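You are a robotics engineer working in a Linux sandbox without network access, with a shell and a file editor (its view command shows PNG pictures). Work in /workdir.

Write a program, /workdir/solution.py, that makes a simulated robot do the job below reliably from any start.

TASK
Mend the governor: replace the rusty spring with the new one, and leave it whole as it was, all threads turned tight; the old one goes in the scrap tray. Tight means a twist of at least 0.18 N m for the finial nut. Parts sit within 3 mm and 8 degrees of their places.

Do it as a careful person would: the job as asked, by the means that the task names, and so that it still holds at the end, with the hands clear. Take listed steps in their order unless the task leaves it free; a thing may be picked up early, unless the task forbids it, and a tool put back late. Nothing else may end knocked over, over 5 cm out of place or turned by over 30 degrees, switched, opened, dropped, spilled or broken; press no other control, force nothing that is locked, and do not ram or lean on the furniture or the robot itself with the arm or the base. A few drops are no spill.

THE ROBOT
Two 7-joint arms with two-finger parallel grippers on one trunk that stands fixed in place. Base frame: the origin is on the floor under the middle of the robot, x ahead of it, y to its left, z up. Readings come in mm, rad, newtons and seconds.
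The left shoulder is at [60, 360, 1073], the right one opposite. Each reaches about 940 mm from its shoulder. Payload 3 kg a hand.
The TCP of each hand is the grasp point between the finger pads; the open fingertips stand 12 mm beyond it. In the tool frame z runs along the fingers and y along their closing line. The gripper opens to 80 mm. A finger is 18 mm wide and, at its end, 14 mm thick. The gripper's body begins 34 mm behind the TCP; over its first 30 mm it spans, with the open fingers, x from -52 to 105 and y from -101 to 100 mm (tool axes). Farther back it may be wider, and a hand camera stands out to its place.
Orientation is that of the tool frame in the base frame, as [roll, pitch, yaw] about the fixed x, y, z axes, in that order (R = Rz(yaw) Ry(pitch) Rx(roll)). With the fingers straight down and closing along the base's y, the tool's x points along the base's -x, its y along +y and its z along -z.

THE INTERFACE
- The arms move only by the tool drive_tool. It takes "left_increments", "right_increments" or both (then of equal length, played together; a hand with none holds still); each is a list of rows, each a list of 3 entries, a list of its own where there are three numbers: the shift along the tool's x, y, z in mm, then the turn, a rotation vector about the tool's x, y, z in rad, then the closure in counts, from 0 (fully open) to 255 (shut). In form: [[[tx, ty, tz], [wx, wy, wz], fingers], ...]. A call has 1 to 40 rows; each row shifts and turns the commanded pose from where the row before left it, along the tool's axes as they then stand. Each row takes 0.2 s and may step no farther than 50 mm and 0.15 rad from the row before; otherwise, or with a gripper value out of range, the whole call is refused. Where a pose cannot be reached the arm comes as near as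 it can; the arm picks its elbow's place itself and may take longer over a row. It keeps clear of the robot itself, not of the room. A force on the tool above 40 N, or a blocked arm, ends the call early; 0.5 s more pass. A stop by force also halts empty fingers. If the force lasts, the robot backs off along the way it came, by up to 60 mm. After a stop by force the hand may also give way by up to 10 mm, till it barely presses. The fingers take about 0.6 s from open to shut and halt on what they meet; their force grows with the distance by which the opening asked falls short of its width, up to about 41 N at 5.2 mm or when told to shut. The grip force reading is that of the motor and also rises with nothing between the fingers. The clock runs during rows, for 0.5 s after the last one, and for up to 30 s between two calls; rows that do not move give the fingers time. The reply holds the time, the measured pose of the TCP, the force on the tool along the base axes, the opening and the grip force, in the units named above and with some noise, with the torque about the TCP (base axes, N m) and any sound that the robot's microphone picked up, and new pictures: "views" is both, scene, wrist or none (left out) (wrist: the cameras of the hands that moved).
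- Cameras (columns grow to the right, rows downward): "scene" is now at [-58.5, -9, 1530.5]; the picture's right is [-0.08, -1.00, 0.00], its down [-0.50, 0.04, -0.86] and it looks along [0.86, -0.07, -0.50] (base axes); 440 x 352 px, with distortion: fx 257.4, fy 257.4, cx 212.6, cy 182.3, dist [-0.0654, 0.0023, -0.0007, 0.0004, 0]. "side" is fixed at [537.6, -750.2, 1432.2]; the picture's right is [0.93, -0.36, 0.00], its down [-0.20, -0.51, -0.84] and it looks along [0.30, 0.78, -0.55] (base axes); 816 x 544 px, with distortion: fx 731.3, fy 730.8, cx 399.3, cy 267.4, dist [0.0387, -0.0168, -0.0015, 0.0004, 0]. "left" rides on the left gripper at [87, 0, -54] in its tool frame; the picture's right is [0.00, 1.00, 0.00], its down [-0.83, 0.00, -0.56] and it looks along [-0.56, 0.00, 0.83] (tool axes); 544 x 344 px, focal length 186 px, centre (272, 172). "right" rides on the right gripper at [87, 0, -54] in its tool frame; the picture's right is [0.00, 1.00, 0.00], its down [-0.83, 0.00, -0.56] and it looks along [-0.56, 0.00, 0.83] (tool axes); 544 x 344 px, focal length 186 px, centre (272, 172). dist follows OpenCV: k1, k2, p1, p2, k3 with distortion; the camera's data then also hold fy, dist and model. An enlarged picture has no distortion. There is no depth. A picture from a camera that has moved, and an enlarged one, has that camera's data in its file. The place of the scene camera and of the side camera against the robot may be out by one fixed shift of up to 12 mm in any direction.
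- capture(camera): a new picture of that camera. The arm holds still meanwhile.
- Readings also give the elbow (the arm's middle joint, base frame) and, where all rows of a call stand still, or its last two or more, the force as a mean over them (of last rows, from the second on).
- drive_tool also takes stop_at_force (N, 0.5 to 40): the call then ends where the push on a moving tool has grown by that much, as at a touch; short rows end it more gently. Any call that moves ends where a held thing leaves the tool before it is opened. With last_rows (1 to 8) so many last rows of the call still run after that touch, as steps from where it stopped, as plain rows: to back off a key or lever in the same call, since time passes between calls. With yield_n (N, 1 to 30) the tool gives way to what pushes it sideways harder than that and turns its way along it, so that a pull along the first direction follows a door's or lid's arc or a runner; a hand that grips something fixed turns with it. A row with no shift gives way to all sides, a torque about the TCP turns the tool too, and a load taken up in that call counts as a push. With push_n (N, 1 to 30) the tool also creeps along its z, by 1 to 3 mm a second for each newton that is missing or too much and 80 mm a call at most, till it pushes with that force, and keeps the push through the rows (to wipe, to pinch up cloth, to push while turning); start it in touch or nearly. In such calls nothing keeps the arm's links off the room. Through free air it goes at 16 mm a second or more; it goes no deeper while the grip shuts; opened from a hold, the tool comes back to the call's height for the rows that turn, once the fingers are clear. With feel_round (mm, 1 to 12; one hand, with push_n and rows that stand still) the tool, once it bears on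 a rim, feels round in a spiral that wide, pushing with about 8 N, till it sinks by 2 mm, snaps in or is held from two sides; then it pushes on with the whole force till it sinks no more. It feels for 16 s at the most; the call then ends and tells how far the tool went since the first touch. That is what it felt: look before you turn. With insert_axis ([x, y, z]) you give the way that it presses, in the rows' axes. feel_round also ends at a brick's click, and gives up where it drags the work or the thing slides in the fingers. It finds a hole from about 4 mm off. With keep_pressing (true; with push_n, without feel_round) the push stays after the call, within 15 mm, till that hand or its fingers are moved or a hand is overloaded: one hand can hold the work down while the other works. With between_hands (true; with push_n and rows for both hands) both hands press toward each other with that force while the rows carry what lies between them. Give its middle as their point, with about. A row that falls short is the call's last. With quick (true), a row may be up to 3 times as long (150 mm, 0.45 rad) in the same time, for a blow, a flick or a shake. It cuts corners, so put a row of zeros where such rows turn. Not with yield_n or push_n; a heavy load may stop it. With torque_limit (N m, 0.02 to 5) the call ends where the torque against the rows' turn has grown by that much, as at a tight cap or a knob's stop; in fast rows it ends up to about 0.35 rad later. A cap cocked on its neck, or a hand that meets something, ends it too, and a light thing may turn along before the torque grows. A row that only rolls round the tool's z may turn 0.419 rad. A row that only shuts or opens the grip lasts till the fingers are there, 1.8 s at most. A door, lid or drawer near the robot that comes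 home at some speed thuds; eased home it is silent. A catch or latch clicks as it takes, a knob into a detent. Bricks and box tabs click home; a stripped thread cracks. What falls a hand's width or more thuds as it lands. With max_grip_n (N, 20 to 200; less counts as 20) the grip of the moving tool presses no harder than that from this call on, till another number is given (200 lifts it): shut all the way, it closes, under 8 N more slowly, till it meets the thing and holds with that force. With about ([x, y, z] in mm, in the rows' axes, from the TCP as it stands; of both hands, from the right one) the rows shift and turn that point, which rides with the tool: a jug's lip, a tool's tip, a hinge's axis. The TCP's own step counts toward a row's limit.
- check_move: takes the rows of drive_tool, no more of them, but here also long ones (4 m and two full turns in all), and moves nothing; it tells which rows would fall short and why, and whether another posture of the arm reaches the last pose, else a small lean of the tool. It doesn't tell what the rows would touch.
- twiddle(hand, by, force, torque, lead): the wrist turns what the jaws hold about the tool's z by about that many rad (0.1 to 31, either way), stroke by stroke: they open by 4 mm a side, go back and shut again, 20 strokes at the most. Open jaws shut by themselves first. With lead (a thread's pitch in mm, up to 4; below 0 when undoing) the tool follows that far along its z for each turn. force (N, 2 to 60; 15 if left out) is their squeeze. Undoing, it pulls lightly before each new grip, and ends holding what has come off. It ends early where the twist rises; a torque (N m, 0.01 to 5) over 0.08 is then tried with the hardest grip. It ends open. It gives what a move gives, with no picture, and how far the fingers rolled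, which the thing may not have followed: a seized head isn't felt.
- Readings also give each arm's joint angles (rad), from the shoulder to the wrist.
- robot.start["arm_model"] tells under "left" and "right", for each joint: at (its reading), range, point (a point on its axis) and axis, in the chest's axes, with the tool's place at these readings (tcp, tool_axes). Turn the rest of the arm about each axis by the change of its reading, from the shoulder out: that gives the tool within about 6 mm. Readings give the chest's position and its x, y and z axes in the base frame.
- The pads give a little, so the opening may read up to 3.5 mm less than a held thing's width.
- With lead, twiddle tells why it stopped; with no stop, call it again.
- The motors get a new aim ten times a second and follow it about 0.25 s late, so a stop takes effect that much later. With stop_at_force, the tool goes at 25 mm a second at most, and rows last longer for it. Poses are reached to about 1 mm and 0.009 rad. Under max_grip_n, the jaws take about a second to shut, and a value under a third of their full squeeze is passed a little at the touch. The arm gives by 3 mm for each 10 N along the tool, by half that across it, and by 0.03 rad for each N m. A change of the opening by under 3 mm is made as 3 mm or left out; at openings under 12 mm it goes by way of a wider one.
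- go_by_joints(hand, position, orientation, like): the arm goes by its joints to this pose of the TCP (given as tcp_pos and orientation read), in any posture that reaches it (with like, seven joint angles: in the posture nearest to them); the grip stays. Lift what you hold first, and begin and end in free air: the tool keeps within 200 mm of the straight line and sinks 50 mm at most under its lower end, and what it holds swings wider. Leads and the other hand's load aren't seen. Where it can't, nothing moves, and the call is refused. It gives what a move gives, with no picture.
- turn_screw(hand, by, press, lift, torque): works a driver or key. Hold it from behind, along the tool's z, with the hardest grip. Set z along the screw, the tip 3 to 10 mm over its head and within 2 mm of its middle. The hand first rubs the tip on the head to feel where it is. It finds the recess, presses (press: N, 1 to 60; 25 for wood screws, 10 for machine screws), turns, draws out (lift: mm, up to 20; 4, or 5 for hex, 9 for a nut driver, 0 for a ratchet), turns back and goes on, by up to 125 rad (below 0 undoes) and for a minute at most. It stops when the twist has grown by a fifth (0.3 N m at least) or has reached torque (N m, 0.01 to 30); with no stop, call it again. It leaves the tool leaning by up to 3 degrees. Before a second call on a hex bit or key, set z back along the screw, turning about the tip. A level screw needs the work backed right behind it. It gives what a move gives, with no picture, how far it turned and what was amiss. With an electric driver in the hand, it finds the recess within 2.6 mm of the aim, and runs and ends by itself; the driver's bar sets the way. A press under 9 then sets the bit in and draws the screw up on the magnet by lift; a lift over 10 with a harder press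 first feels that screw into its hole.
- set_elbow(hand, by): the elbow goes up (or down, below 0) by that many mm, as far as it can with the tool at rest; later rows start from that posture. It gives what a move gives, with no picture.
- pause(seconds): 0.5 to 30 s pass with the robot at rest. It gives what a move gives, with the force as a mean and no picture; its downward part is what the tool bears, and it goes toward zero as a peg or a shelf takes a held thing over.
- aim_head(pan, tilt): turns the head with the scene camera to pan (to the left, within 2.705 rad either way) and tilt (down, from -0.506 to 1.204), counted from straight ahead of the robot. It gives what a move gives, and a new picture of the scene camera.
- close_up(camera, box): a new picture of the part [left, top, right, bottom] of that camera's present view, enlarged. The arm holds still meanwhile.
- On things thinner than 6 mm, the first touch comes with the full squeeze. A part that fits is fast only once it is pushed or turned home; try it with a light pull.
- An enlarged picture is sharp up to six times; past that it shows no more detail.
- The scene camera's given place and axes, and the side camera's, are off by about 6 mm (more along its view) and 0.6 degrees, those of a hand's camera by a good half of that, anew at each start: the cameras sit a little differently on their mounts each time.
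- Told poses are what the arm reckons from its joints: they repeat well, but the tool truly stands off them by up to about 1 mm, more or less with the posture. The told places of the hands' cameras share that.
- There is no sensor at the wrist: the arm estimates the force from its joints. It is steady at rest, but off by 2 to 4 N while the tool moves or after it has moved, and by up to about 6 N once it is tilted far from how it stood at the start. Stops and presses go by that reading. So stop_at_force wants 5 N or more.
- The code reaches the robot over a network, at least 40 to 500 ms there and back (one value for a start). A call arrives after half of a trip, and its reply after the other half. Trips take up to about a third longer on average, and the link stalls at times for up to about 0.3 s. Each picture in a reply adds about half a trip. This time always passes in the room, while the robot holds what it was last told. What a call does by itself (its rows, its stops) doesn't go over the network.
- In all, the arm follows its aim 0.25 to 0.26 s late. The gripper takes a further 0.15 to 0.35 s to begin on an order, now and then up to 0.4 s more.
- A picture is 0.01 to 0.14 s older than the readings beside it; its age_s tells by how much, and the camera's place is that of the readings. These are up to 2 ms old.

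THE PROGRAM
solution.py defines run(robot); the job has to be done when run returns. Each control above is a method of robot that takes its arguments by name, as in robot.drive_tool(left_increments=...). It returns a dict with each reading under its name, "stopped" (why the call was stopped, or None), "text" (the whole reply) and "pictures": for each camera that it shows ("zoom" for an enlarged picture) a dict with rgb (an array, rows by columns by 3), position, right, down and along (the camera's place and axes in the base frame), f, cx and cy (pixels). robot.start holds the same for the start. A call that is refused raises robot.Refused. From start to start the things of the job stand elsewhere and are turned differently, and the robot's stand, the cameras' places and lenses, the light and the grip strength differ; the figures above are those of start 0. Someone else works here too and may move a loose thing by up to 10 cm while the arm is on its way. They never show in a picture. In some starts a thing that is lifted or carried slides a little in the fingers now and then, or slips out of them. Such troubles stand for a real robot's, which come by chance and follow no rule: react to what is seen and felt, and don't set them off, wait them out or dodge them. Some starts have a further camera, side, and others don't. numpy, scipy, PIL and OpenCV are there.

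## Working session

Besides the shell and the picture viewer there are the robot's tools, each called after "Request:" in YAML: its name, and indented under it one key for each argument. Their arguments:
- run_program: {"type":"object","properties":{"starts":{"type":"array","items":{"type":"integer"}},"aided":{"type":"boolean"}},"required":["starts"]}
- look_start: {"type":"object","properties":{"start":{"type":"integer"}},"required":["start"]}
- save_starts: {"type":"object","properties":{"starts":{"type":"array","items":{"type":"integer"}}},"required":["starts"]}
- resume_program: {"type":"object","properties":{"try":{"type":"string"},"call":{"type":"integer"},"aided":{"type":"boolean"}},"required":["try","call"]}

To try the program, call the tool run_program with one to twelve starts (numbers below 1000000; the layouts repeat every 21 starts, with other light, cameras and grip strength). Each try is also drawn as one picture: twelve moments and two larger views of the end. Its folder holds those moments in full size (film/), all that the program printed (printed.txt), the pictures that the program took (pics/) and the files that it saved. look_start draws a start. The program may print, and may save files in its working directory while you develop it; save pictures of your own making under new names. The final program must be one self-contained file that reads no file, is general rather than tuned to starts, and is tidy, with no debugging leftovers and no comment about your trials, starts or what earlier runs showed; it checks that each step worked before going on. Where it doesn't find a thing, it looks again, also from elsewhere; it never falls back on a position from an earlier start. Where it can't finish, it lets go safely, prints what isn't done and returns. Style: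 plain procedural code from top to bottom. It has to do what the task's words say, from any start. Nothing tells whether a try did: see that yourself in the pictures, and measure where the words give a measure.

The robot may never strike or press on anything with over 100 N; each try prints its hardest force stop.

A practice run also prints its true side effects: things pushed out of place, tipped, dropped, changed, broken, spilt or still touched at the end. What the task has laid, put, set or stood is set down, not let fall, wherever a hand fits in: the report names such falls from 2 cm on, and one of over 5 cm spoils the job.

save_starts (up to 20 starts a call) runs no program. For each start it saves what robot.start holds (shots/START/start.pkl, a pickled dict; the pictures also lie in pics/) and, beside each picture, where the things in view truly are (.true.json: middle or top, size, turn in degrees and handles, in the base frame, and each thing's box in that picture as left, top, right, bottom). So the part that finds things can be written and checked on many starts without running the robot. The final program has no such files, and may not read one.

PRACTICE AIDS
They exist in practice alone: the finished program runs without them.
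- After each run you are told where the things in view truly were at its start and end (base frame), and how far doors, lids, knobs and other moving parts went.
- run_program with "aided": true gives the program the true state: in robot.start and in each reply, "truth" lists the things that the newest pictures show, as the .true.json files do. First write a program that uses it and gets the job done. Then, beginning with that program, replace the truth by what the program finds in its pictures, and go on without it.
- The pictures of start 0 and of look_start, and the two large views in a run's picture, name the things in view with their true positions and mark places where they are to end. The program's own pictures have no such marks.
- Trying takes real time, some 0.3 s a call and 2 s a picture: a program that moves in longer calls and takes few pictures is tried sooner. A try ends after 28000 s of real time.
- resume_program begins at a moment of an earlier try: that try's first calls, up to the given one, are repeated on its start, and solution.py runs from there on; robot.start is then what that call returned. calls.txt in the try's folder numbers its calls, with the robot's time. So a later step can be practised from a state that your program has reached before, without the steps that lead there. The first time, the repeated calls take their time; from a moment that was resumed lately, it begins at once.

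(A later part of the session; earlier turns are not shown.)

```bash
cd /workdir; cat dev/src/55_look.py dev/src/44_map.py
```

```text
# ---------------------------------------------------------------- looking with the hand's camera

def eye_of(start, hand):
    """The hand's camera: its told seat on the tool, and the correction to that once it is known."""
    view = view_of(start["pictures"][hand])
    tool = pose_at(start[f"{hand}_tcp_pos"], Rotation.from_euler("xyz", start[f"{hand}_orientation"]).as_rotvec())
    return SimpleNamespace(seat=np.linalg.inv(tool) @ view.told, mount=np.eye(4), cast=view.cast, f=view.f,
                           centre=view.centre)


def camera_at(job, tool):
    eye = job.eyes[job.hand]
    return SimpleNamespace(pose=tool @ eye.seat @ eye.mount, f=eye.f, centre=eye.centre, dist=(0, 0))


def look(job, point=None, span=100):
    """A new view: all that the camera sees, or so many mm round the point, enlarged."""
    eye, tool = job.eyes[job.hand], tool_pose(job)
    if point is None:
        picture = call(job, "capture", camera=job.hand)["pictures"][job.hand]
    else:
        camera = camera_at(job, tool)
        depth = (point - camera.pose[:3, 3]) @ camera.pose[:3, 2]
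        half = eye.centre * np.clip(span / 2 / depth * eye.f / eye.centre[1], 1 / 6, 0.9)
        middle = np.clip(pixels(camera, point), half, 2 * eye.centre - half)
        box = np.concatenate([middle - half, middle + half]).astype(int).tolist()
        picture = call(job, "close_up", camera=job.hand, box=box)["pictures"]["zoom"]
    view = view_of(picture, eye.cast, eye.mount)
    view.covers = list(carried(tool, box_corners(finger_boxes(float(reading(job, "grip_width"))))))
    return view


def circle_over(job, centre, height):
    """Turns the hand over the centre so that its camera faces four ways, and yields at each."""
    toward = toward_shoulder(job, centre)
    sense = np.sign(job.arm.axes[6, 2])
    rolled = np.sign(reading(job, "joint angles")[6] - job.arm.limits[6].mean()) or 1
    for turn in rolled * sense * np.array([135, 45, -45, -135]):
        heading = np.degrees(bearing(toward)) - 45 * sense + turn
        if travel(job, hand_pose(centre + 70 * toward + height * UP, heading, 0)):
            yield


def span_of(name):
    return {"tray": 170, "head": 85}.get(name, 50)


def two_views(job, name, point, span):
    """Enlarged views of a thing at this point, from two sides that nothing hides."""
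    things, views = solids(job, name), []
    heights = (170, 240) if name == "tray" else (90, 150, 230)
    poses = [hand_pose(point + back * toward_shoulder(job, point) + height * UP, heading, 0)
             for back, height, heading in product((0, 70, 150), heights, range(0, 360, 30))]

    def worth(pose):
        camera = camera_at(job, pose)
        eye = camera.pose[:3, 3]
        line = (eye - point) / np.linalg.norm(eye - point)
        across, down = pixels(camera, point) / camera.centre - 1
        if abs(across) > 0.6 or not -0.7 < down < 0.1 or rod_gap(point + 35 * line, eye, 18, things) < 0:
            return -9.0
        apart = min([0.9] + [np.linalg.norm(line + rays(view, pixels(view, point)[None])) for view in views])
        hidden = max(-rod_gap(point + 15 * line, eye, 12, things), 0)
        return 3 * apart - np.linalg.norm(eye - point) / 150 - 2 * abs(line[2] - 0.8) - hidden / 12

    for _ in range(2):
        order = ranked(job, poses, float(reading(job, "grip_width")), solids(job), 0, [worth(pose) for pose in poses])
        if any(travel(job, poses[i]) for i in order[:5]):
            views.append(look(job, point, span))
    return views


def note(job, name, pose):
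    """Notes a thing's pose, lifted as far as it would reach into the bench."""
    job.places[name] = shifted(pose, max(job.bench - lowest_of(name, pose), 0) * UP)


def seen_on_spindle(job, name):
    """Looks whether a part that was lost over the spindle is on it, and notes it if so."""
    seat = seat_of(job, name)
    turns = np.arange(0, 2, 0.35) if name == "head" else [0]
    guesses = [seat @ pose_at(height * UP, turn * UP)
               for height, turn in product(np.arange(0, SPINDLE_TIP - THINGS[name].seat, 7), turns)]
    views = two_views(job, name, middle_of(name, seat), 120)
    pose, found = best_pose(name, views, guesses, [0.5, 0.5, 4, 0.02, 0.02, 0.2])
    if found > SURE and height_over_seat(job, name, pose) > -3:
        job.places[name] = pose
    return name in job.places


def find(job, name, views=()):
    """Seeks a thing, in these views first and then from other places, and notes its pose."""
    job.places.pop(name, None)
    for turn, offset in enumerate(((0, 0, 0), (-60, 90, 30), (-60, -90, 30), (0, 0, 0))):
        if job.lost_over_spindle and seen_on_spindle(job, name):
            return
        views = views or [look(job) for _ in circle_over(job, job.stand[:3, 3] + offset, 300)]
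        if len(views) > 2:
            map_bench(job, views)
            for spot in likely_places(job, name, views, known_pieces(job) if turn < 3 else ())[:3]:
                pose, found = lying_pose(name, two_views(job, name, spot + 14 * UP, 45 + span_of(name)), spot)
                if found > SURE:
                    note(job, name, pose)
                    return
        views = ()
    raise RuntimeError(f"the {name} is nowhere to be seen")


def learn_eye(job, name):
    """Finds how the helping hand's camera sits from a part whose pose is known; forgets that if it is gone."""
    pose = job.places[name]
    views = two_views(job, name, middle_of(name, pose), 110)
    _, mount, found = fit_with_camera(views, THINGS[name].colour, *shape_of(name), pose, [0.5, 0.5, 0.5, 0])
    if found > SURE / 2:
        job.eyes[job.hand].mount = mount
    else:
        del job.places[name]
    return name in job.places


def confirm(job, name):
    """Looks from where the hand is whether the thing is at its noted pose; corrects or forgets that."""
    pose = job.places.pop(name)
    job.lost_over_spindle, spread = on_spindle(job, pose), [4, 4, 0.3, 0, 0, 0.15]
    if job.lost_over_spindle:
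        pose, spread = pose_at([*job.stand[:2, 3], pose[2, 3]], UP * bearing(pose[:3, 0])), [1, 1, 2.5, 0, 0, 0.1]
    view = look(job, middle_of(name, pose), 30 + span_of(name))
    if not job.lost_over_spindle:
        view.covers.append(carried(job.stand, drum(20, 42, 61)[:, [2, 0, 1]] + PULLEY_HEIGHT * UP))
    pose, found = best_pose(name, [view], [pose], spread)
    if found > SURE - 0.1:
        note(job, name, pose)
    return name in job.places


def fit_governor(job, views, stand):
    """Finds the whole governor's pose and the seat of the camera that took these views."""
    head, nut = pose_at(UP * THINGS["head"].seat, UP * np.radians(30)), pose_at(UP * THINGS["nut"].seat)
    (balls, hubs), (knobs, _) = shape_of("head"), shape_of("nut")
    pieces = [carried(head, ball) for ball in balls] + [carried(nut, knob) for knob in knobs]
    covers = [carried(head, hub) for hub in hubs] + [drum(13.5, 72, 120), drum(17.5, 64, 72)]
    job.stand, job.eyes[job.hand].mount, found = fit_with_camera(views, "brass", pieces, covers, stand, [5, 5, 10, 0.1])
    job.bench = job.stand[2, 3]
    return found


def survey(job, foot):
    """Measures the governor near this foot and maps the bench; returns the views, or None if it isn't there."""
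    job.stand, job.bench, job.tall = pose_at(foot), foot[2], balls_at(foot + 160 * UP, 70)
    pairs, close = [], []
    for _ in circle_over(job, foot, 335):
        high = look(job)
        move_straight(job, shifted(tool_pose(job), -45 * UP))
        pairs.append((high, look(job)))
        close.append(look(job, foot + 150 * UP, 110))
    if len(pairs) < 3 or fit_governor(job, close, rough_governor([high for high, _ in pairs], foot)) < SURE:
        return None
    views = job.first_views = [view for pair in pairs for view in pair]

    def make_map():
        for view in views:
            view.pose = view.told @ job.eyes[job.hand].mount
        job.stand = pulley_side(job.stand, views)
        job.tall = tall_things(pairs, job.stand)
        job.places = {name: seat_of(job, name) for name in ("rusty spring", "sleeve", "head", "nut")}
        map_bench(job, views)

    make_map()
    for tilt, height in ((0, 250), (48, 240)):
        poses = [hand_pose(job.stand[:3, 3] + height * UP, heading, tilt) for heading in range(0, 360, 10)]
        if any(travel(job, poses[i]) for i in ranked(job, poses, 80, solids(job))[:5]):
            close.append(look(job, job.stand[:3, 3] + 150 * UP))
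    fit_governor(job, close, job.stand)
    make_map()
    return views


def find_governor(job):
    """Spots the governor, chooses the arm that suits it and surveys it; looks round if it must."""
    views = [view_of(job.robot.start["pictures"][camera]) for camera in ("scene", "left", "right")]
    for pan in (0.5, -0.5, 0.0):
        foot, _ = spot_governor(views)
        job.bench = foot[2]
        job.main, job.helper = sorted(job.arms, key=lambda hand: abs(
            np.linalg.norm((foot - job.arms[hand].points[0])[:2]) - 690))
        take_arm(job, job.helper)
        change_arm(job, job.main)
        surveyed = survey(job, foot)
        if surveyed:
            return surveyed
        views.append(look(job))
        rest_arm(job)
        views.append(view_of(call(job, "aim_head", pan=pan, tilt=0.8)["pictures"]["scene"]))
    raise RuntimeError("the governor is nowhere to be seen")


# ---------------------------------------------------------------- the bench around the governor

def rays(view, places):
    directions = np.column_stack([(places - view.centre) / view.f, np.ones(len(places))]) @ view.pose[:3, :3].T
    return directions / np.linalg.norm(directions, axis=1, keepdims=True)


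def marked_points(first, second):
    """The places of marks that can be followed from one picture to a second, taken close by."""
    one, two = (np.uint8(np.clip(110 * view.rgb.mean(2) / view.rgb.mean(), 0, 255)) for view in (first, second))
    marks = cv2.goodFeaturesToTrack(one, 900, 0.01, 3)
    there = cv2.calcOpticalFlowPyrLK(one, two, marks, None, winSize=(9, 9), maxLevel=3)[0]
    back = cv2.calcOpticalFlowPyrLK(two, one, there, None, winSize=(9, 9), maxLevel=3)[0]
    steady = np.linalg.norm(back - marks, axis=2)[:, 0] < 0.4
    u, v = rays(first, marks[steady, 0]), rays(second, there[steady, 0])
    base, normal = second.pose[:3, 3] - first.pose[:3, 3], np.cross(u, v)
    square = (normal ** 2).sum(1) + 1e-12
    depth = (np.cross(base, v) * normal).sum(1) / square
    good = (square > 0.04 ** 2) & (depth > 0) & (np.abs(normal @ base) / np.sqrt(square) < 0.004 * depth)
    return first.pose[:3, 3] + u[good] * depth[good, None]


def tall_things(pairs, stand):
    """Balls that cover what rises from the bench around the governor, such as the leaflet."""
    points = np.vstack([marked_points(*pair) for pair in pairs])
    distance, height = np.linalg.norm((points - stand[:3, 3])[:, :2], axis=1), points[:, 2] - stand[2, 3]
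    points = points[(distance > 90) & (distance < 520) & (height > 60) & (height < 300)]
    points = points[cKDTree(points).query_ball_point(points, 35, return_length=True) >= 5]
    return np.vstack([balls_at(np.unique(np.round(points / 6), axis=0) * 6, 10.0), board_through(points, stand[2, 3])])


def board_through(points, bench):
    """Balls that fill a flat board, such as the leaflet, on which many of the points lie."""
    if len(points) < 20:
        return np.zeros((0, 4))
    trios = points[np.random.default_rng(0).integers(len(points), size=(400, 3))]
    normals = np.cross(trios[:, 1] - trios[:, 0], trios[:, 2] - trios[:, 0])
    steep = np.linalg.norm(normals[:, :2], axis=1, keepdims=True) > np.abs(normals[:, 2:])
    normals /= np.linalg.norm(normals, axis=1, keepdims=True) + 1e-9
    on_board = steep & (np.abs(np.einsum("tpi,ti->tp", points - trios[:, :1], normals)) < 5)
    marks = points[on_board[on_board.sum(1).argmax()]]
    if len(marks) < 15:
        return np.zeros((0, 4))
    centre = marks.mean(0)
    normal = np.linalg.svd(marks - centre)[2][2]
    across = np.cross(UP, normal) / np.linalg.norm(normal[:2])
    rising = np.cross(normal, across) / np.cross(normal, across)[2]
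    sideways = (marks - centre) @ across
    grid = lattice(np.arange(sideways.min() - 40, sideways.max() + 50, 12), np.arange(0, 280, 11) + bench - centre[2])
    return balls_at(centre + grid @ [across, rising], 10.0)


def seen_from_above(views, images, cells, covers=()):
    """The images' values at these cells, one layer for each view; nan where a view doesn't show the cell."""
    layers = []
    for view, image in zip(views, images):
        image = image.astype(np.float32)
        for cover in chain(view.covers, covers):
            hull = cv2.convexHull(np.int32(np.clip(pixels(view, cover), -9999, 9999).round()))
            cv2.fillConvexPoly(image, hull, float("nan"))
        layers.append(sampled(image, pixels(view, cells), np.nan))
    return np.array(layers)


def share_of(layers):
    return np.nansum(layers, axis=0) / np.maximum(np.isfinite(layers).sum(0), 1.5)


def bench_cells(job, height=0.0):
    steps = np.arange(-390, 391, 3)
    return job.stand[:3, 3] + lattice(steps, steps, [height])[:, :, 0]


def map_bench(job, views):
    """Notes how much bare bench there is around each cell, and where low things lie."""
    cells, covers = bench_cells(job), known_pieces(job)
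    near = np.linalg.norm(cells - job.stand[:3, 3], axis=2) < 170
    greys = seen_from_above(views, [view.rgb.mean(2) for view in views], cells, covers)
    colours = seen_from_above(views, [np.ptp(view.rgb, axis=2) / (view.rgb.max(2) + 0.05) for view in views], cells)
    shades = greys / np.array([np.nanmedian(grey[near]) for grey in greys])[:, None, None]
    plain = np.where(np.isfinite(greys), (colours < 0.14) & (shades > 0.6), np.nan)
    job.bare = 3 * ndimage.distance_transform_edt(ndimage.median_filter(share_of(plain) > 0.45, 3))
    job.clutter = balls_at(cells[::2, ::2][job.bare[::2, ::2] == 0] + 15 * UP, 5.0)


def likely_places(job, name, views, covers):
    """Spots on the bench where these views show the thing's colour; those first where it is new."""
    cells = bench_cells(job, 14)
    shares = (share_of(seen_from_above(each, [tint(view, THINGS[name].colour) for view in each], cells, hidden))
              for each, hidden in ((views, covers), (job.first_views, ())))
    now, before = (ndimage.gaussian_filter(share, 7 if name == "tray" else 2) for share in shares)
    peaks = (now == ndimage.maximum_filter(now, 13)) & (now > 0.08)
    spots, top = cells[peaks][np.argsort((0.8 * before - now)[peaks])], job.stand[:3, 3] + 200 * UP
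    return [spot - 14 * UP for spot in spots if rod_gap(top, 0.93 * spot + 0.07 * top, 0, job.tall) > 0]


def pulley_side(stand, views):
    """Of the three turns of the stand that suit the head, the one with light bolts on a dark plate."""
    greys = [view.rgb.min(2) / np.median(view.rgb) for view in views]
    bolts = BOLTS[:, None] + np.vstack([ring(2, 0, 4), ring(8, 0, 12)])

    def contrast(turn):
        shades = seen_from_above(views, greys, carried(turn, bolts))
        return np.nanmedian(shades[..., :4].mean(2) - np.median(shades[..., 4:], axis=2))

    return max((stand @ pose_at(turn=UP * np.radians(angle)) for angle in (0, 120, 240)), key=contrast)
```

```bash
cd /workdir; cat dev/src/30_arm.py dev/src/35_model.py dev/dbg.py dev/t_dump.py dev/t_why.py dev/x_base.py
```

```text
# ---------------------------------------------------------------- the arm, and what it could hit

# The hand without its fingers, as boxes in the tool frame: lowest corner, highest corner.
HAND_BOXES = np.array([
    [[-21, -102, -45], [21, 102, -35]],
    [[-24, -102, -65], [24, 102, -45]],
    [[-28, -102, -90], [28, 102, -65]],
    [[-32, -102, -120], [32, 102, -90]],
    [[-52, -18, -84], [0, 18, -48]],
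    [[29, -8, -100], [58, 8, -78]],
    [[58, -8, -90], [83, 8, -70]],
    [[77, -13, -72], [90, 13, -59]],
    [[85, -13, -85], [101, 13, -53]],
    [[98, -13, -77], [111, 13, -64]],
], float)
CORNERS = np.array(list(product((0, 1), repeat=3)))


def finger_boxes(opening):
    half = opening / 2
    boxes = np.array([[[-9, half, -8], [9, half + 14, 12]], [[-11, half, -34], [11, half + 24, -8]]])
    return np.concatenate([boxes, np.sort(boxes * [1, -1, 1], axis=1)])


def box_corners(boxes):
    return boxes[:, CORNERS, [0, 1, 2]]


def arm_model(start, hand):
    """The joints' axes and the tool at the start readings, in the base frame."""
    model = start["arm_model"][hand]
    chest = pose_at(start["chest position"])
    chest[:3, :3] = np.transpose(start["chest axes"])
    tool = pose_at(model["tcp"])
    tool[:3, :3] = np.transpose(model["tool_axes"])
    axes = np.array(model["axis"]) @ chest[:3, :3].T
    return SimpleNamespace(at=np.array(model["at"]), limits=np.array(model["range"]), tool=chest @ tool, closure=0,
                           points=carried(chest, np.array(model["point"])),
                           axes=axes / np.linalg.norm(axes, axis=1, keepdims=True))


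def arm_chain(arm, joints):
    """Tool poses, joint places and joint axes for rows of joint angles."""
    moved = np.tile(np.eye(4), (len(joints), 1, 1))
    points, axes = [], []
    for point, axis, angle in zip(arm.points, arm.axes, (joints - arm.at).T):
        points.append(moved[:, :3, :3] @ point + moved[:, :3, 3])
        axes.append(moved[:, :3, :3] @ axis)
        step = np.tile(np.eye(4), (len(joints), 1, 1))
        step[:, :3, :3] = Rotation.from_rotvec(np.outer(angle, axis)).as_matrix()
        step[:, :3, 3] = point - step[:, :3, :3] @ point
        moved = moved @ step
    return moved @ arm.tool, np.stack(points, 1), np.stack(axes, 1)


def postures(arm, poses, joints, rounds=30, easing=0.7):
    """Joint angles for tool poses, found from the given ones, and how much room they leave (rad)."""
    middle, half = arm.limits.mean(1), np.ptp(arm.limits, axis=1) / 2
    for turn in range(rounds):
        tools, points, axes = arm_chain(arm, joints)
        twist = Rotation.from_matrix(poses[:, :3, :3] @ tools[:, :3, :3].transpose(0, 2, 1)).as_rotvec()
        error = np.hstack([(poses[:, :3, 3] - tools[:, :3, 3]) / 300, twist])
        rates = np.dstack([np.cross(axes, tools[:, None, :3, 3] - points) / 300, axes])
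        inverse = rates @ np.linalg.inv(rates.transpose(0, 2, 1) @ rates + 1e-3 * np.eye(6))
        ease = -0.3 * ((joints - middle) / half) ** 9 - 0.1 * joints * [0, 0, 1, 0, 0, 0, 0]
        ease *= turn < easing * rounds
        step = ease + np.einsum("nij,nj->ni", inverse, error - np.einsum("nij,ni->nj", rates, ease))
        step *= np.minimum(1, 0.4 / (np.abs(step).max(1, keepdims=True) + 1e-9))
        joints = np.clip(joints + step, *arm.limits.T)
    room = (half - np.abs(joints - middle)) - [0, 0, 0, 0.45, 0, 0, 0]
    return joints, np.where(np.linalg.norm(error, axis=1) < 0.005, room.min(1), -1.0)


def natural_postures(arm, poses):
    """The same with the elbow up: the start posture, swung toward each pose and rolled to it."""
    swing = bearing(poses[:, :3, 3] - arm.points[0]) - bearing(arm.tool[:3, 3] - arm.points[0])
    roll = np.array([spin_of(pose) for pose in poses]) - spin_of(arm.tool) - swing
    joints = np.tile(arm.at, (len(poses), 1))
    joints[:, 0] += swing * np.sign(arm.axes[0, 2])
    middle = arm.limits[6].mean()
    joints[:, 6] = middle + wrapped(joints[:, 6] + roll * np.sign(arm.axes[6, 2]) - middle)
    return postures(arm, poses, joints)


def spin_of(pose):
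    """The heading that the tool's x would have with the fingers brought straight down."""
    x_axis = Rotation.from_rotvec(-leaning(-pose[:3, 2])).apply(pose[:3, 0])
    return bearing(x_axis)


def box_gap(boxes, balls):
    outside = np.maximum(boxes[:, None, 0] - balls[:, :3], balls[:, :3] - boxes[:, None, 1])
    return (np.linalg.norm(np.maximum(outside, 0), axis=2) - balls[:, 3]).min(initial=99.0)


def rod_gap(start, end, radius, balls):
    along = np.clip((balls[:, :3] - start) @ (end - start) / ((end - start) @ (end - start)), 0, 1)
    distance = np.linalg.norm(balls[:, :3] - start - np.outer(along, end - start), axis=1)
    return (distance - balls[:, 3]).min(initial=199.0) - radius


def clearances(job, pose, joints, opening, solids):
    """How far fingers, hand and forearm stay beyond their safety margins; below 0 is too near."""
    def near(balls):
        local = np.column_stack([carried(np.linalg.inv(pose), balls[:, :3]), balls[:, 3]])
        return local[(np.abs(local[:, :3] - [30, 0, -55]) - local[:, 3:] < [115, 135, 100]).all(1)]

    def over_bench(boxes):
        return carried(pose, box_corners(boxes))[..., 2].min() - job.bench

    fingers, things = finger_boxes(opening), near(solids)
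    _, (points,), (axes,) = arm_chain(job.arm, joints[None])
    wrist, flange = points[5], carried(pose, np.array([[0, 0, -130.0], [0, 0, -240.0]]))
    rods = [(flange[0], flange[1], 47), (points[6], wrist, 50), (wrist, points[3], 62),
            (wrist - 80 * axes[5], wrist + 80 * axes[5], 50)]
    return np.array([box_gap(fingers, things) - 1.5, 10 * (over_bench(fingers) - 1),
                     box_gap(HAND_BOXES, things) - 3, box_gap(HAND_BOXES, near(job.clutter)) - 3,
                     over_bench(HAND_BOXES) - 6, min(rod_gap(*rod, solids) for rod in rods) - 3,
                     min(min(rod[0][2], rod[1][2]) - rod[2] for rod in rods) - job.bench - 20])


# ---------------------------------------------------------------- the things on the bench

BALL_CENTRES = ring(28.0, 20.0, 3) * [-1, 1, 1]      # of the head, whose x axis points between two balls
BALL_RADIUS = 9.1
PULLEY_HEIGHT = 53
BOLTS = lattice([-39, 39], [-29, 29], [11]).reshape(-1, 3)
TRAY = np.array([50.5, 65.2, 23.0])                  # half width, half length, height


def drum(radius, bottom, top):
    return np.vstack([ring(radius, bottom, 48), ring(radius, top, 48)])


def globe(centre, radius):
    return centre + np.vstack([ring(radius * np.cos(a), radius * np.sin(a)) for a in np.linspace(-1.45, 1.45, 13)])


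def shape_of(name):
    """The convex pieces that have the thing's colour, and its other pieces."""
    if name == "tray":
        corners = lattice([-1, 1], [-1, 1], [0]).reshape(-1, 1, 3)
        rims = [corners * (TRAY - 9) + ring(radius, height) for radius, height in ((8, 0), (9, TRAY[2]))]
        return [np.reshape(rims, (-1, 3))], []
    if name == "head":
        hubs = [drum(13, 0, 6), drum(7, 6, 40), drum(12, 40, 52)]
        return [globe(centre, BALL_RADIUS) for centre in BALL_CENTRES], hubs
    if name == "nut":
        return [drum(13.3, 0, 12), np.vstack([ring(3, 16), ring(5.1, 20), ring(0.8, 26)])], [drum(8, 12, 14)]
    return [drum(THINGS[name].radius, 0, THINGS[name].length)], []


def middle_of(name, pose):
    return carried(pose, UP * THINGS[name].length / 2)


def lowest_of(name, pose):
    return carried(pose, np.vstack(sum(shape_of(name), [])))[:, 2].min()


def resting(name, spot, heading, tilt):
    """The pose of a thing that rests on the spot, tilted toward the heading (degrees)."""
    pose = pose_at(turn=UP * np.radians(heading)) @ pose_at(turn=(0, np.radians(tilt), 0))
    return shifted(pose, spot - [*middle_of(name, pose)[:2], lowest_of(name, pose)])


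def seat_of(job, name):
    """The part's pose in the whole governor."""
    return job.stand @ pose_at(UP * THINGS[name].seat, UP * np.radians(30))


def height_over_seat(job, name, pose):
    return pose[2, 3] - job.bench - THINGS[name].seat


def alike(name, pose):
    """The poses in which the part would take up the same room, its bore pointing the same way."""
    return [pose @ pose_at(turn=UP * np.radians(angle)) for angle in range(0, 360, THINGS[name].period or 10)]


def on_spindle(job, pose):
    return np.linalg.norm((pose - job.stand)[:2, 3]) < 8 and pose[2, 3] > job.bench + 60


def balls_at(points, radius):
    points = np.reshape(points, (-1, 3))
    return np.column_stack([points, np.full(len(points), radius)])


def solid_of(name, pose):
    if name == "tray":
        grid = lattice(np.linspace(-1, 1, 15), np.linspace(-1, 1, 19), [1]) * (TRAY - [3, 3, 1])
        return balls_at(carried(pose, np.vstack([*grid[[0, -1], :, 0], *grid[:, [0, -1], 0]])), 3.0)
    part = THINGS[name]
    heights = np.arange(4, 14 if name == "nut" else part.length, 6.0)
    rim = np.vstack([ring(part.radius - 4, height, 8) for height in heights])
    balls = [balls_at(carried(pose, rim), 4.0), balls_at(carried(pose, UP * (part.length - 5)), 5.0)]
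    if name == "head":
        balls.append(balls_at(carried(pose, BALL_CENTRES), BALL_RADIUS))
    return np.vstack(balls)


def stand_solid(stand):
    """Base plate, bolts, pedestal, gear, pulley and spindle; the stand's x points at the pulley."""
    pulley = np.vstack([ring(13, reach, 10)[:, [2, 0, 1]] + PULLEY_HEIGHT * UP for reach in (48, 55)])
    pedestal = np.vstack([ring(*level, 14) for level in ((17, 9), (14, 26), (13, 36), (13, 46), (12, 67))])
    shapes = [(lattice(np.linspace(-44, 44, 15), np.linspace(-34, 34, 12), [4]), 4), (pedestal, 5),
              (BOLTS - 2 * UP, 6), (lattice([20, 32], [0], [40, 53]), 10), (pulley, 6),
              (lattice([0], [0], np.arange(72, SPINDLE_TIP - 3, 3)), 4)]
    return np.vstack([balls_at(carried(stand, points), radius) for points, radius in shapes])


def solids(job, *without):
    """All that is known to stand on the bench, and the other arm's column, as rows of x, y, z and radius."""
    loose = [solid_of(name, pose) for name, pose in job.places.items() if name not in without]
    column = job.arm.points[0] * [1, -1, 1] - np.outer(np.arange(0, 301, 60), UP)
    return np.vstack([job.tall, stand_solid(job.stand), balls_at(column, 115), *loose])


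def known_pieces(job):
    """Convex pieces that cover the governor's column and the parts whose places are known."""
    pieces = [carried(job.stand, drum(19, 8, 72)), carried(job.stand, drum(4, 72, SPINDLE_TIP))]
    for name, pose in job.places.items():
        pieces += [carried(pose, piece) for piece in sum(shape_of(name), []) if name != "tray"]
    return pieces


def gap_between(balls, others):
    return (np.linalg.norm(balls[:, None, :3] - others[:, :3], axis=2) - balls[:, 3:] - others[:, 3]).min(initial=99.0)


# ================= development logging (not part of the final program)
import time as _time, pickle as _pickle
np.set_printoptions(precision=1, suppress=True, linewidth=200)
_D = SimpleNamespace(truth={}, n=0, log=open('log.txt', 'w'), job=None, depth=0)
_TN = {'new spring': 'spring', 'rusty spring': 'rusty spring', 'sleeve': 'governor sleeve', 'head': 'three-ball governor head', 'nut': 'finial nut', 'tray': 'scrap tray'}
def _log(*a):
    t = _D.job.readings.get('t', 0) if _D.job else 0
    print(f"{t:6.1f} #{_D.calls:3d}", '  ' * _D.depth, *a, file=_D.log, flush=True)
_D.calls = 0
_call = call
def call(job, control, **kw):
    _D.job = job
    r = _call(job, control, **kw); _D.calls += 1
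    if r.get('truth'):
        tr = r['truth']; tr = tr['things'] if isinstance(tr, dict) and 'things' in tr else tr
        _D.truth = {t['name']: t for t in tr}
    if r.get('stopped') or control in ('twiddle', 'set_elbow', 'go_by_joints') or 'feel_round' in kw or 'heard' in r.get('text', '') or 'sound' in r.get('text', ''):
        extra = [l for l in r['text'].split('\n') if not l.startswith(('left_', 'right_', 't:', 'chest', 'head', 'left joints', 'right joints'))]
        _log('  >', control, {k: v for k, v in kw.items() if 'increments' not in k and k != 'insert_axis'}, 'tcp', reading(job, 'tcp_pos'), 'w', reading(job, 'grip_width'), 'F', reading(job, 'contact_force'), '|', ' '.join(extra).replace('the force on the tool changed by as much as was asked', 'touch').replace('; the commanded pose is now the measured one', '')[:300], reading(job, 'elbow') if control == 'set_elbow' else f"Mz {reading(job, 'moment')[2]:.2f}" if 'torque_limit' in kw else '')
    return r
_within = within_reach
def within_reach(job, poses):
    real = job.robot; got = {}
    def cm(**k):
        got.update(real.check_move(**k)); return got
    job.robot = SimpleNamespace(check_move=cm)
    try: ok = _within(job, poses)
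    finally: job.robot = real
    _D.calls += 1
    if not ok: _log('  check_move: short', poses[-1][:3, 3], len(poses), 'top', round(max(p[2, 3] for p in poses)), got.get('text', '').split('(', 1)[-1][:110])
    return ok
_best = best_pose
def best_pose(name, views, guesses, spread, axes=np.eye(3)):
    pose, found = _best(name, views, guesses, spread, axes)
    t = _D.truth.get(_TN[name]); m = middle_of(name, pose); ex = ''
    if t and 'centre' in t: ex = f"| err {m - np.array(t['centre'])} true tilt {t.get('tilt')} yaw {t.get('yaw')}"
    _D.n += 1
    _log(f"  fit{_D.n} {name} found {found:.2f} mid {m} tilt {np.degrees(np.arccos(np.clip(pose[2,2],-1,1))):.1f} moved {m - middle_of(name, guesses[0])}", ex)
    ims = []
    for v in views:
        im = np.ascontiguousarray((np.clip(v.rgb, 0, 1) * 255).astype(np.uint8)[:, :, ::-1])
        pts, _ = outline(sight(v, THINGS[name].colour, *shape_of(name)), pose)
        for p in pixels(v, carried(pose, pts)): cv2.circle(im, (int(round(p[0] * 16)), int(round(p[1] * 16))), 12, (0, 255, 0), -1, cv2.LINE_AA, 4)
        cv2.putText(im, f"{_D.n} {name} {found:.2f}", (5, 25), 0, 0.8, (0, 255, 255), 2); ims.append(cv2.copyMakeBorder(im, 0, max(0, 400 - im.shape[0]), 0, 0, 0)[:400])
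    if ims: cv2.imwrite(f'fit{_D.n:02d}.jpg', np.hstack(ims))
    _pickle.dump(dict(name=name, views=[SimpleNamespace(**{**vars(v), 'rgb': (np.clip(v.rgb, 0, 1.27) * 200).astype(np.uint8)}) for v in views], guesses=guesses, spread=spread, axes=axes, truth=t, pose=pose), open(f'fit{_D.n:02d}.pkl', 'wb'))
    return pose, found
def _wrap(fname, show=None):
    f = globals()[fname]
    def g(job, *a, **k):
        _D.job = job; t0 = _time.process_time()
        _log(fname, *[x for x in a if isinstance(x, (str, int))]); _D.depth += 1
        try: r = f(job, *a, **k)
        finally: _D.depth -= 1
        if show: _log('  =', fname, show(job, r), f'cpu {_time.process_time() - t0:.1f}')
        return r
    globals()[fname] = g
def _hp(job):
    T = tool_pose(job); return f"tcp {T[:3,3]} tilt {np.degrees(np.arccos(np.clip(-T[2,2],-1,1))):.0f} head {np.degrees(spin_of(T)):.0f} q {np.array2string(reading(job,'joint angles'),precision=2)} w {reading(job,'grip_width')} g {reading(job,'grip_force')}"
_wrap('survey', lambda job, r: f"{job.hand} stand {job.stand[:3,3]} yaw {np.degrees(bearing(job.stand[:3,0])):.1f} mount {job.eyes[job.hand].mount[:3,3]}")
_wrap('pick', lambda job, r: f"held {job.held} " + _hp(job))
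_wrap('carry', lambda job, r: (f"goal {r[:3,3]} " if r is not None else 'None ') + _hp(job))
_wrap('lower', lambda job, r: f"{r:.1f}")
_wrap('tighten', lambda job, r: r)
for _f in ('bring', 'find', 'set_down', 'put_on_spindle', 'put_in_tray', 'nudge', 'give_up'): _wrap(_f)
_travel = travel
def _dump(job, tag, **more):
    _D.m = getattr(_D, 'm', 0) + 1
    if _D.m < 12: _pickle.dump(dict(job=SimpleNamespace(**{**{k: v for k, v in vars(job).items() if k != 'robot'}, 'readings': {k: v for k, v in job.readings.items() if k != 'pictures'}}), **more), open(f'dump{_D.m:02d}_{tag}.pkl', 'wb'))
    return _D.m
def travel(job, goal, *a):
    ok = _travel(job, goal, *a)
    if not ok: _log('  travel failed to', goal[:3, 3], 'dump', _dump(job, 'travel', goal=goal), _hp(job))
    e = reading(job, 'elbow')
    if abs(e[1]) > 490: _log('  elbow out', e)
    return ok
_bring = bring
def bring(job, *a):
    if a == ('nut', 'bench'): _dump(job, 'ready')
    try: return _bring(job, *a)
    except Exception:
        _D.m = min(getattr(_D, 'm', 0), 10); _dump(job, 'fail'); raise

_pushes = pushes
def pushes(job, name):
    for s, e, f in _pushes(job, name):
        _log('  push', (e - s)[:3, 3], 'swing', round(Rotation.from_matrix(e[:3, :3] @ s[:3, :3].T).magnitude(), 2), 'start', s[:3, 3], 'spin', round(np.degrees(spin_of(s)))); yield s, e, f
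exec(open('dev/off.py').read())
NAMES=['fingers','fing/bench','hand','hand/clutter','hand/bench','arm','arm/bench']
def load(f):
    d=pickle.load(open(f,'rb')); job=d['job']; job.robot=SimpleNamespace(check_move=lambda **k:{}); return job,d
def why(job,goal):
    global way_is_free
    def wf(job,legs,things):
        joints,opening,room=reading(job,"joint angles")[None],float(reading(job,"grip_width")),[1.0]
        at_start=clearances(job,legs[0][0],joints[0],opening,things)
        for k,(leg,needed) in enumerate(zip(legs,(np.minimum(at_start,0)-1,6,6,6,-1))):
            for j,pose in enumerate(leg[1:]):
                joints,room=postures(job.arm,pose[None],joints,6,0.0 if room[0]>0.15 else 0.7); c=clearances(job,pose,joints[0],opening,things)
                if room[0]<-0.3 or (c<needed).any():
                    print(f'level {legs[1][0][2,3]:.0f} leg {k} {j+1}/{len(leg)-1} room {room[0]:.2f} q {joints[0]}',[(NAMES[i],round(c[i],1)) for i in np.flatnonzero(c<needed)]); return False
        return True
    old=way_is_free; way_is_free=wf; r=plan_route(job,goal,goal); way_is_free=old; return r
if __name__=='__main__':
    job,d=load(sys.argv[1]); print(tool_pose(job)[:3,3],d['goal'][:3,3],reading(job,'joint angles')); print(natural_postures(job.arm,d['goal'][None])); why(job,d['goal'])
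exec(open('dev/t_dump.py').read().split("if __name__")[0])
job,d=load('runs/061_start168/dump01_ready.pkl'); name='new spring'
for n in ('rusty spring', 'sleeve', 'head', 'nut'): job.places.pop(n)
for arg in sys.argv[1:]:
    x,y,yaw=map(float,arg.split(','))
    job.places[name]=place=resting(name,np.array([x,y,job.bench]),yaw+90,90); t=time.time()
    g=[next(w(job,name),None) is not None for w in (true_grasps,rough_grasps)]
    print(arg,'grasp',g,[] if any(g) else [((e-s)[:3,3].round().tolist(),round(s[2,3]),fl,round(time.time()-t)) for s,e,fl in islice(pushes(job,name),2)],flush=True)


def resumed(robot, run):
    job = _pickle.load(open(__import__('glob').glob(f'/workdir/runs/{run}/dump*_ready.pkl')[0], 'rb'))['job']
    job.robot, job.readings, job.misses, job.tried_spots = robot, robot.start, 0, []
    job.arm.closure = closure_for(float(reading(job, 'grip_width'))); _D.job = job
    return job


def show(job, tag, name='finial nut'):
    look(job, tool_pose(job)[:3, 3], 70); t = _D.truth.get(name, {})
    print(tag, 't', job.readings['t'], 'tcp', reading(job, 'tcp_pos'), 'tilt', round(180 - tilt_of(tool_pose(job)), 1), 'w', reading(job, 'grip_width'), 'F', reading(job, 'contact_force'), 'q7', reading(job, 'joint angles')[6], '| true', t.get('centre'), t.get('tilt'), t.get('yaw'))
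```

```bash
cd /workdir; ls runs/071_start315 | head -60; tail -50 runs/071_start315/log.txt | cut -c1-260; cat dev/off.py
```

```text
calls.txt
dump01_ready.pkl
dump02_fail.pkl
film
film.png
fit01.jpg
fit01.pkl
fit02.jpg
fit02.pkl
fit03.jpg
fit03.pkl
fit04.jpg
fit04.pkl
fit05.jpg
fit05.pkl
fit06.jpg
fit06.pkl
fit07.jpg
fit07.pkl
fit08.jpg
fit08.pkl
fit09.jpg
fit09.pkl
fit10.jpg
fit10.pkl
fit11.jpg
fit11.pkl
fit12.jpg
fit12.pkl
fit13.jpg
fit13.pkl
fit14.jpg
fit14.pkl
fit15.jpg
fit15.pkl
fit16.jpg
fit16.pkl
fit17.jpg
fit17.pkl
fit18.jpg
fit18.pkl
fit19.jpg
fit19.pkl
fit20.jpg
fit20.pkl
fit21.jpg
fit21.pkl
fit22.jpg
fit22.pkl
fit23.jpg
fit23.pkl
fit24.jpg
fit24.pkl
fit25.jpg
fit25.pkl
fit26.jpg
fit26.pkl
fit27.jpg
fit27.pkl
fit28.jpg
 385.9 #111      = pick held rusty spring tcp [ 798.8 -153.9  960.3] tilt 50 head -10 q [ 0.34  0.6  -0.11  1.67 -1.37  0.28 -1.45] w 21.0 g 39.1 cpu 0.4
 385.9 #111    put_in_tray rusty spring
 393.1 #117        fit13 tray found 1.00 mid [734.4  -3.6 751. ] tilt 0.0 moved [-0.3 -0.2  0. ] | err [-0.6  1.4 -1. ] true tilt 0 yaw -90.0
 393.1 #117      set_down
 393.1 #117        carry
 396.8 #121            fit14 rusty spring found 0.96 mid [734.1  -2.4 788.8] tilt 12.8 moved [ 0.3  0.4 -0.2] | err [-0.9  0.6 -0.2] true tilt 14 yaw -29.0
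 397.7 #122          = carry goal [732.3  -6.1 746.1] tcp [736.1  -2.5 800. ] tilt 35 head 50 q [-0.06  1.06  0.56  1.59 -0.74  0.12 -3.17] w 21.0 g 38.5 cpu 0.2
 397.7 #122        lower
 400.8 #123            > drive_tool {'stop_at_force': 6} tcp [736.1  -2.7 770.3] w 21.0 F [-0.9  0.1  3.7] | stopped in row 12 (right hand): touch; the commanded pose now lies on the row's line, as far along as the tool got 
 400.8 #123          = lower 0.3 cpu 0.0
 403.4 #125    find rusty spring
 426.3 #144        fit15 rusty spring found 1.00 mid [730.7  -9.9 757.9] tilt 0.0 moved [ 0.6 -3.2  2.9] | err [-1.3  1.1 -0.1] true tilt 0 yaw -27.0
 426.3 #144        fit16 rusty spring found 0.50 mid [731.3 -10.1 753. ] tilt 0.0 moved [ 0.5 -0.2  0. ] | err [-0.7  0.9 -5. ] true tilt 0 yaw -27.0
 426.3 #144        fit17 rusty spring found 0.89 mid [730.8 -10.1 757.7] tilt 2.8 moved [ 0.  -0.2 -0.1] | err [-1.2  0.9 -0.3] true tilt 0 yaw -27.0
 426.3 #144  bring new spring spindle
 426.3 #144    pick new spring
 426.3 #144      nudge new spring
 426.3 #144          push [  0.8 -20.   20. ] swing 0.05 start [860.9 -99.5 760.6] spin 90
 457.7 #145          push [  0.8 -20.   20. ] swing 0.05 start [860.9 -99.5 760.6] spin 90
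 500.1 #152      = pick held None tcp [ 861.8 -117.2  808.6] tilt 28 head 91 q [ 0.59  1.27 -0.47  0.9   0.03  0.77  2.04] w 0.0 g 30.0 cpu 77.7
 500.1 #152    find new spring
 525.1 #171        fit18 new spring found 0.87 mid [ 870.3 -181.4  750.6] tilt 90.0 moved [-0.8 -0.7 -4.4] | err [-0.7  1.6 -0.4] true tilt 90 yaw -85.0
 525.1 #171        fit19 new spring found 0.87 mid [ 870.5 -181.3  750.3] tilt 90.0 moved [0.1 0.1 0. ] | err [-0.5  1.7 -0.7] true tilt 90 yaw -85.0
 525.1 #171        fit20 new spring found 0.88 mid [ 870.4 -181.3  750.5] tilt 92.4 moved [ 0.1  0.1 -0.1] | err [-0.6  1.7 -0.5] true tilt 90 yaw -85.0
 525.1 #171    pick new spring
 525.1 #171      nudge new spring
 525.1 #171      = pick held None tcp [ 803.1 -195.3  904. ] tilt 0 head 90 q [ 0.51  0.93 -0.47  1.17  0.41  1.13  1.61] w 0.0 g 29.3 cpu 79.4
 525.1 #171    find new spring
 578.2 #189        fit21 new spring found 0.86 mid [ 870.  -181.5  751.2] tilt 90.0 moved [-1.1 -0.8 -3.8] | err [-1.   1.5  0.2] true tilt 90 yaw -85.0
 578.2 #189        fit22 new spring found 0.84 mid [ 870.3 -181.2  750.3] tilt 90.0 moved [0.3 0.3 0. ] | err [-0.7  1.8 -0.7] true tilt 90 yaw -85.0
 578.2 #189        fit23 new spring found 0.87 mid [ 870.1 -181.5  751. ] tilt 92.2 moved [ 0.   0.  -0.2] | err [-0.9  1.5  0. ] true tilt 90 yaw -85.0
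 578.2 #189    pick new spring
 578.2 #189      nudge new spring
 578.2 #189      = pick held None tcp [ 802.2 -194.5  904.2] tilt 0 head 90 q [ 0.59  0.96 -0.6   1.17  0.53  1.16  1.55] w 0.0 g 29.8 cpu 79.1
 578.2 #189    find new spring
 631.5 #207        fit24 new spring found 0.89 mid [ 870.6 -181.9  750.1] tilt 90.0 moved [ 2.4 -1.1 -4.9] | err [-0.4  1.1 -0.9] true tilt 90 yaw -85.0
 631.5 #207        fit25 new spring found 0.88 mid [ 870.4 -181.9  750.3] tilt 90.0 moved [-0.1 -0.1  0. ] | err [-0.6  1.1 -0.7] true tilt 90 yaw -85.0
 631.5 #207        fit26 new spring found 0.88 mid [ 870.5 -181.8  750. ] tilt 92.4 moved [-0.  0. -0.] | err [-0.5  1.2 -1. ] true tilt 90 yaw -85.0
 631.5 #207    pick new spring
 631.5 #207      nudge new spring
 631.5 #207      = pick held None tcp [ 800.3 -196.9  903.2] tilt 0 head 90 q [ 0.67  1.   -0.74  1.18  0.65  1.19  1.51] w 0.0 g 29.2 cpu 79.6
 631.5 #207    find new spring
 665.4 #211        > set_elbow {'hand': 'right', 'by': 21.446568324120562} tcp [ 731.9 -173.3 1040.1] w 0.0 F [-0.2 -1.   1.7] |  [ 262.1 -254.2 1307.1]
 685.8 #226        fit27 new spring found 0.89 mid [ 870.5 -181.6  750.4] tilt 90.0 moved [ 2.4 -0.9 -4.6] | err [-0.5  1.4 -0.6] true tilt 90 yaw -85.0
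 685.8 #226        fit28 new spring found 0.88 mid [ 870.5 -181.6  750.3] tilt 90.0 moved [0. 0. 0.] | err [-0.5  1.4 -0.7] true tilt 90 yaw -85.0
 685.8 #226        fit29 new spring found 0.89 mid [ 870.4 -181.6  750.4] tilt 87.6 moved [-0.1  0.   0. ] | err [-0.6  1.4 -0.6] true tilt 90 yaw -85.0
 685.8 #226    pick new spring
 685.8 #226      nudge new spring
 685.8 #226  give_up
 722.6 #228    elbow out [ -41.  -531.9 1331.9]
import sys,pickle,time,glob; sys.path.insert(0,'dev')
for f in sorted(glob.glob('dev/src/[1-8]*.py')): exec(compile(open(f).read(),f,'exec'))
from col import truth
np.set_printoptions(precision=2,suppress=True,linewidth=200)
def alltruth(s):
    th={}
    import json
    for k in (s%21,s%21+21):
        for f in glob.glob(f'shots/{k}/pics/*.true.json'):
            for t in json.load(open(f))['things']:
                if 'centre' in t or t['name'] not in th: th[t['name']]=t
    return th
def truejob(s,hand):
    d=pickle.load(open(f'shots/{s}/start.pkl','rb')); T=alltruth(s)
    job=SimpleNamespace(arm=arm_model(d,hand),bench=740.0,hand=hand)
    n=T['finial nut']; yaw=np.radians(n['yaw'])
    job.stand=pose_at([*n['centre'][:2],740],UP*yaw)
    t=T['scrap tray']; job.tray=pose_at([*(t.get('centre') or t['top'])[:2],740],UP*np.radians(t['yaw']))
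    L=T.get('leaflet'); job.tall=np.zeros((0,4))
    if L:
        P=pose_at([*L['centre'][:2],740],UP*np.radians(L['yaw']))
        g=lattice(np.arange(-210,211,20),np.linspace(0,1,15),[0]).reshape(-1,3); g=np.column_stack([g[:,0],-96+135*g[:,1],265*g[:,1]])
        job.tall=balls_at(carried(P,g),10)
    job.clutter=np.zeros((0,4))
    B=T.get('peg board')
    if B: job.clutter=balls_at(carried(pose_at([*B['centre'][:2],740],UP*np.radians(B['yaw'])),lattice(np.arange(-21,22,7),np.arange(-105,106,7),[16])),5)
    sp=T['spring']; c=np.array(sp['centre'])
    if sp['tilt']<45: P=pose_at(c-14*UP)
    else:
        a=np.radians(sp['yaw']+90); ax=np.array([np.cos(a),np.sin(a),0]); P=pose_at(c-14*ax,leaning(ax))
    job.places={'new spring':P}
    return job,d,T
```

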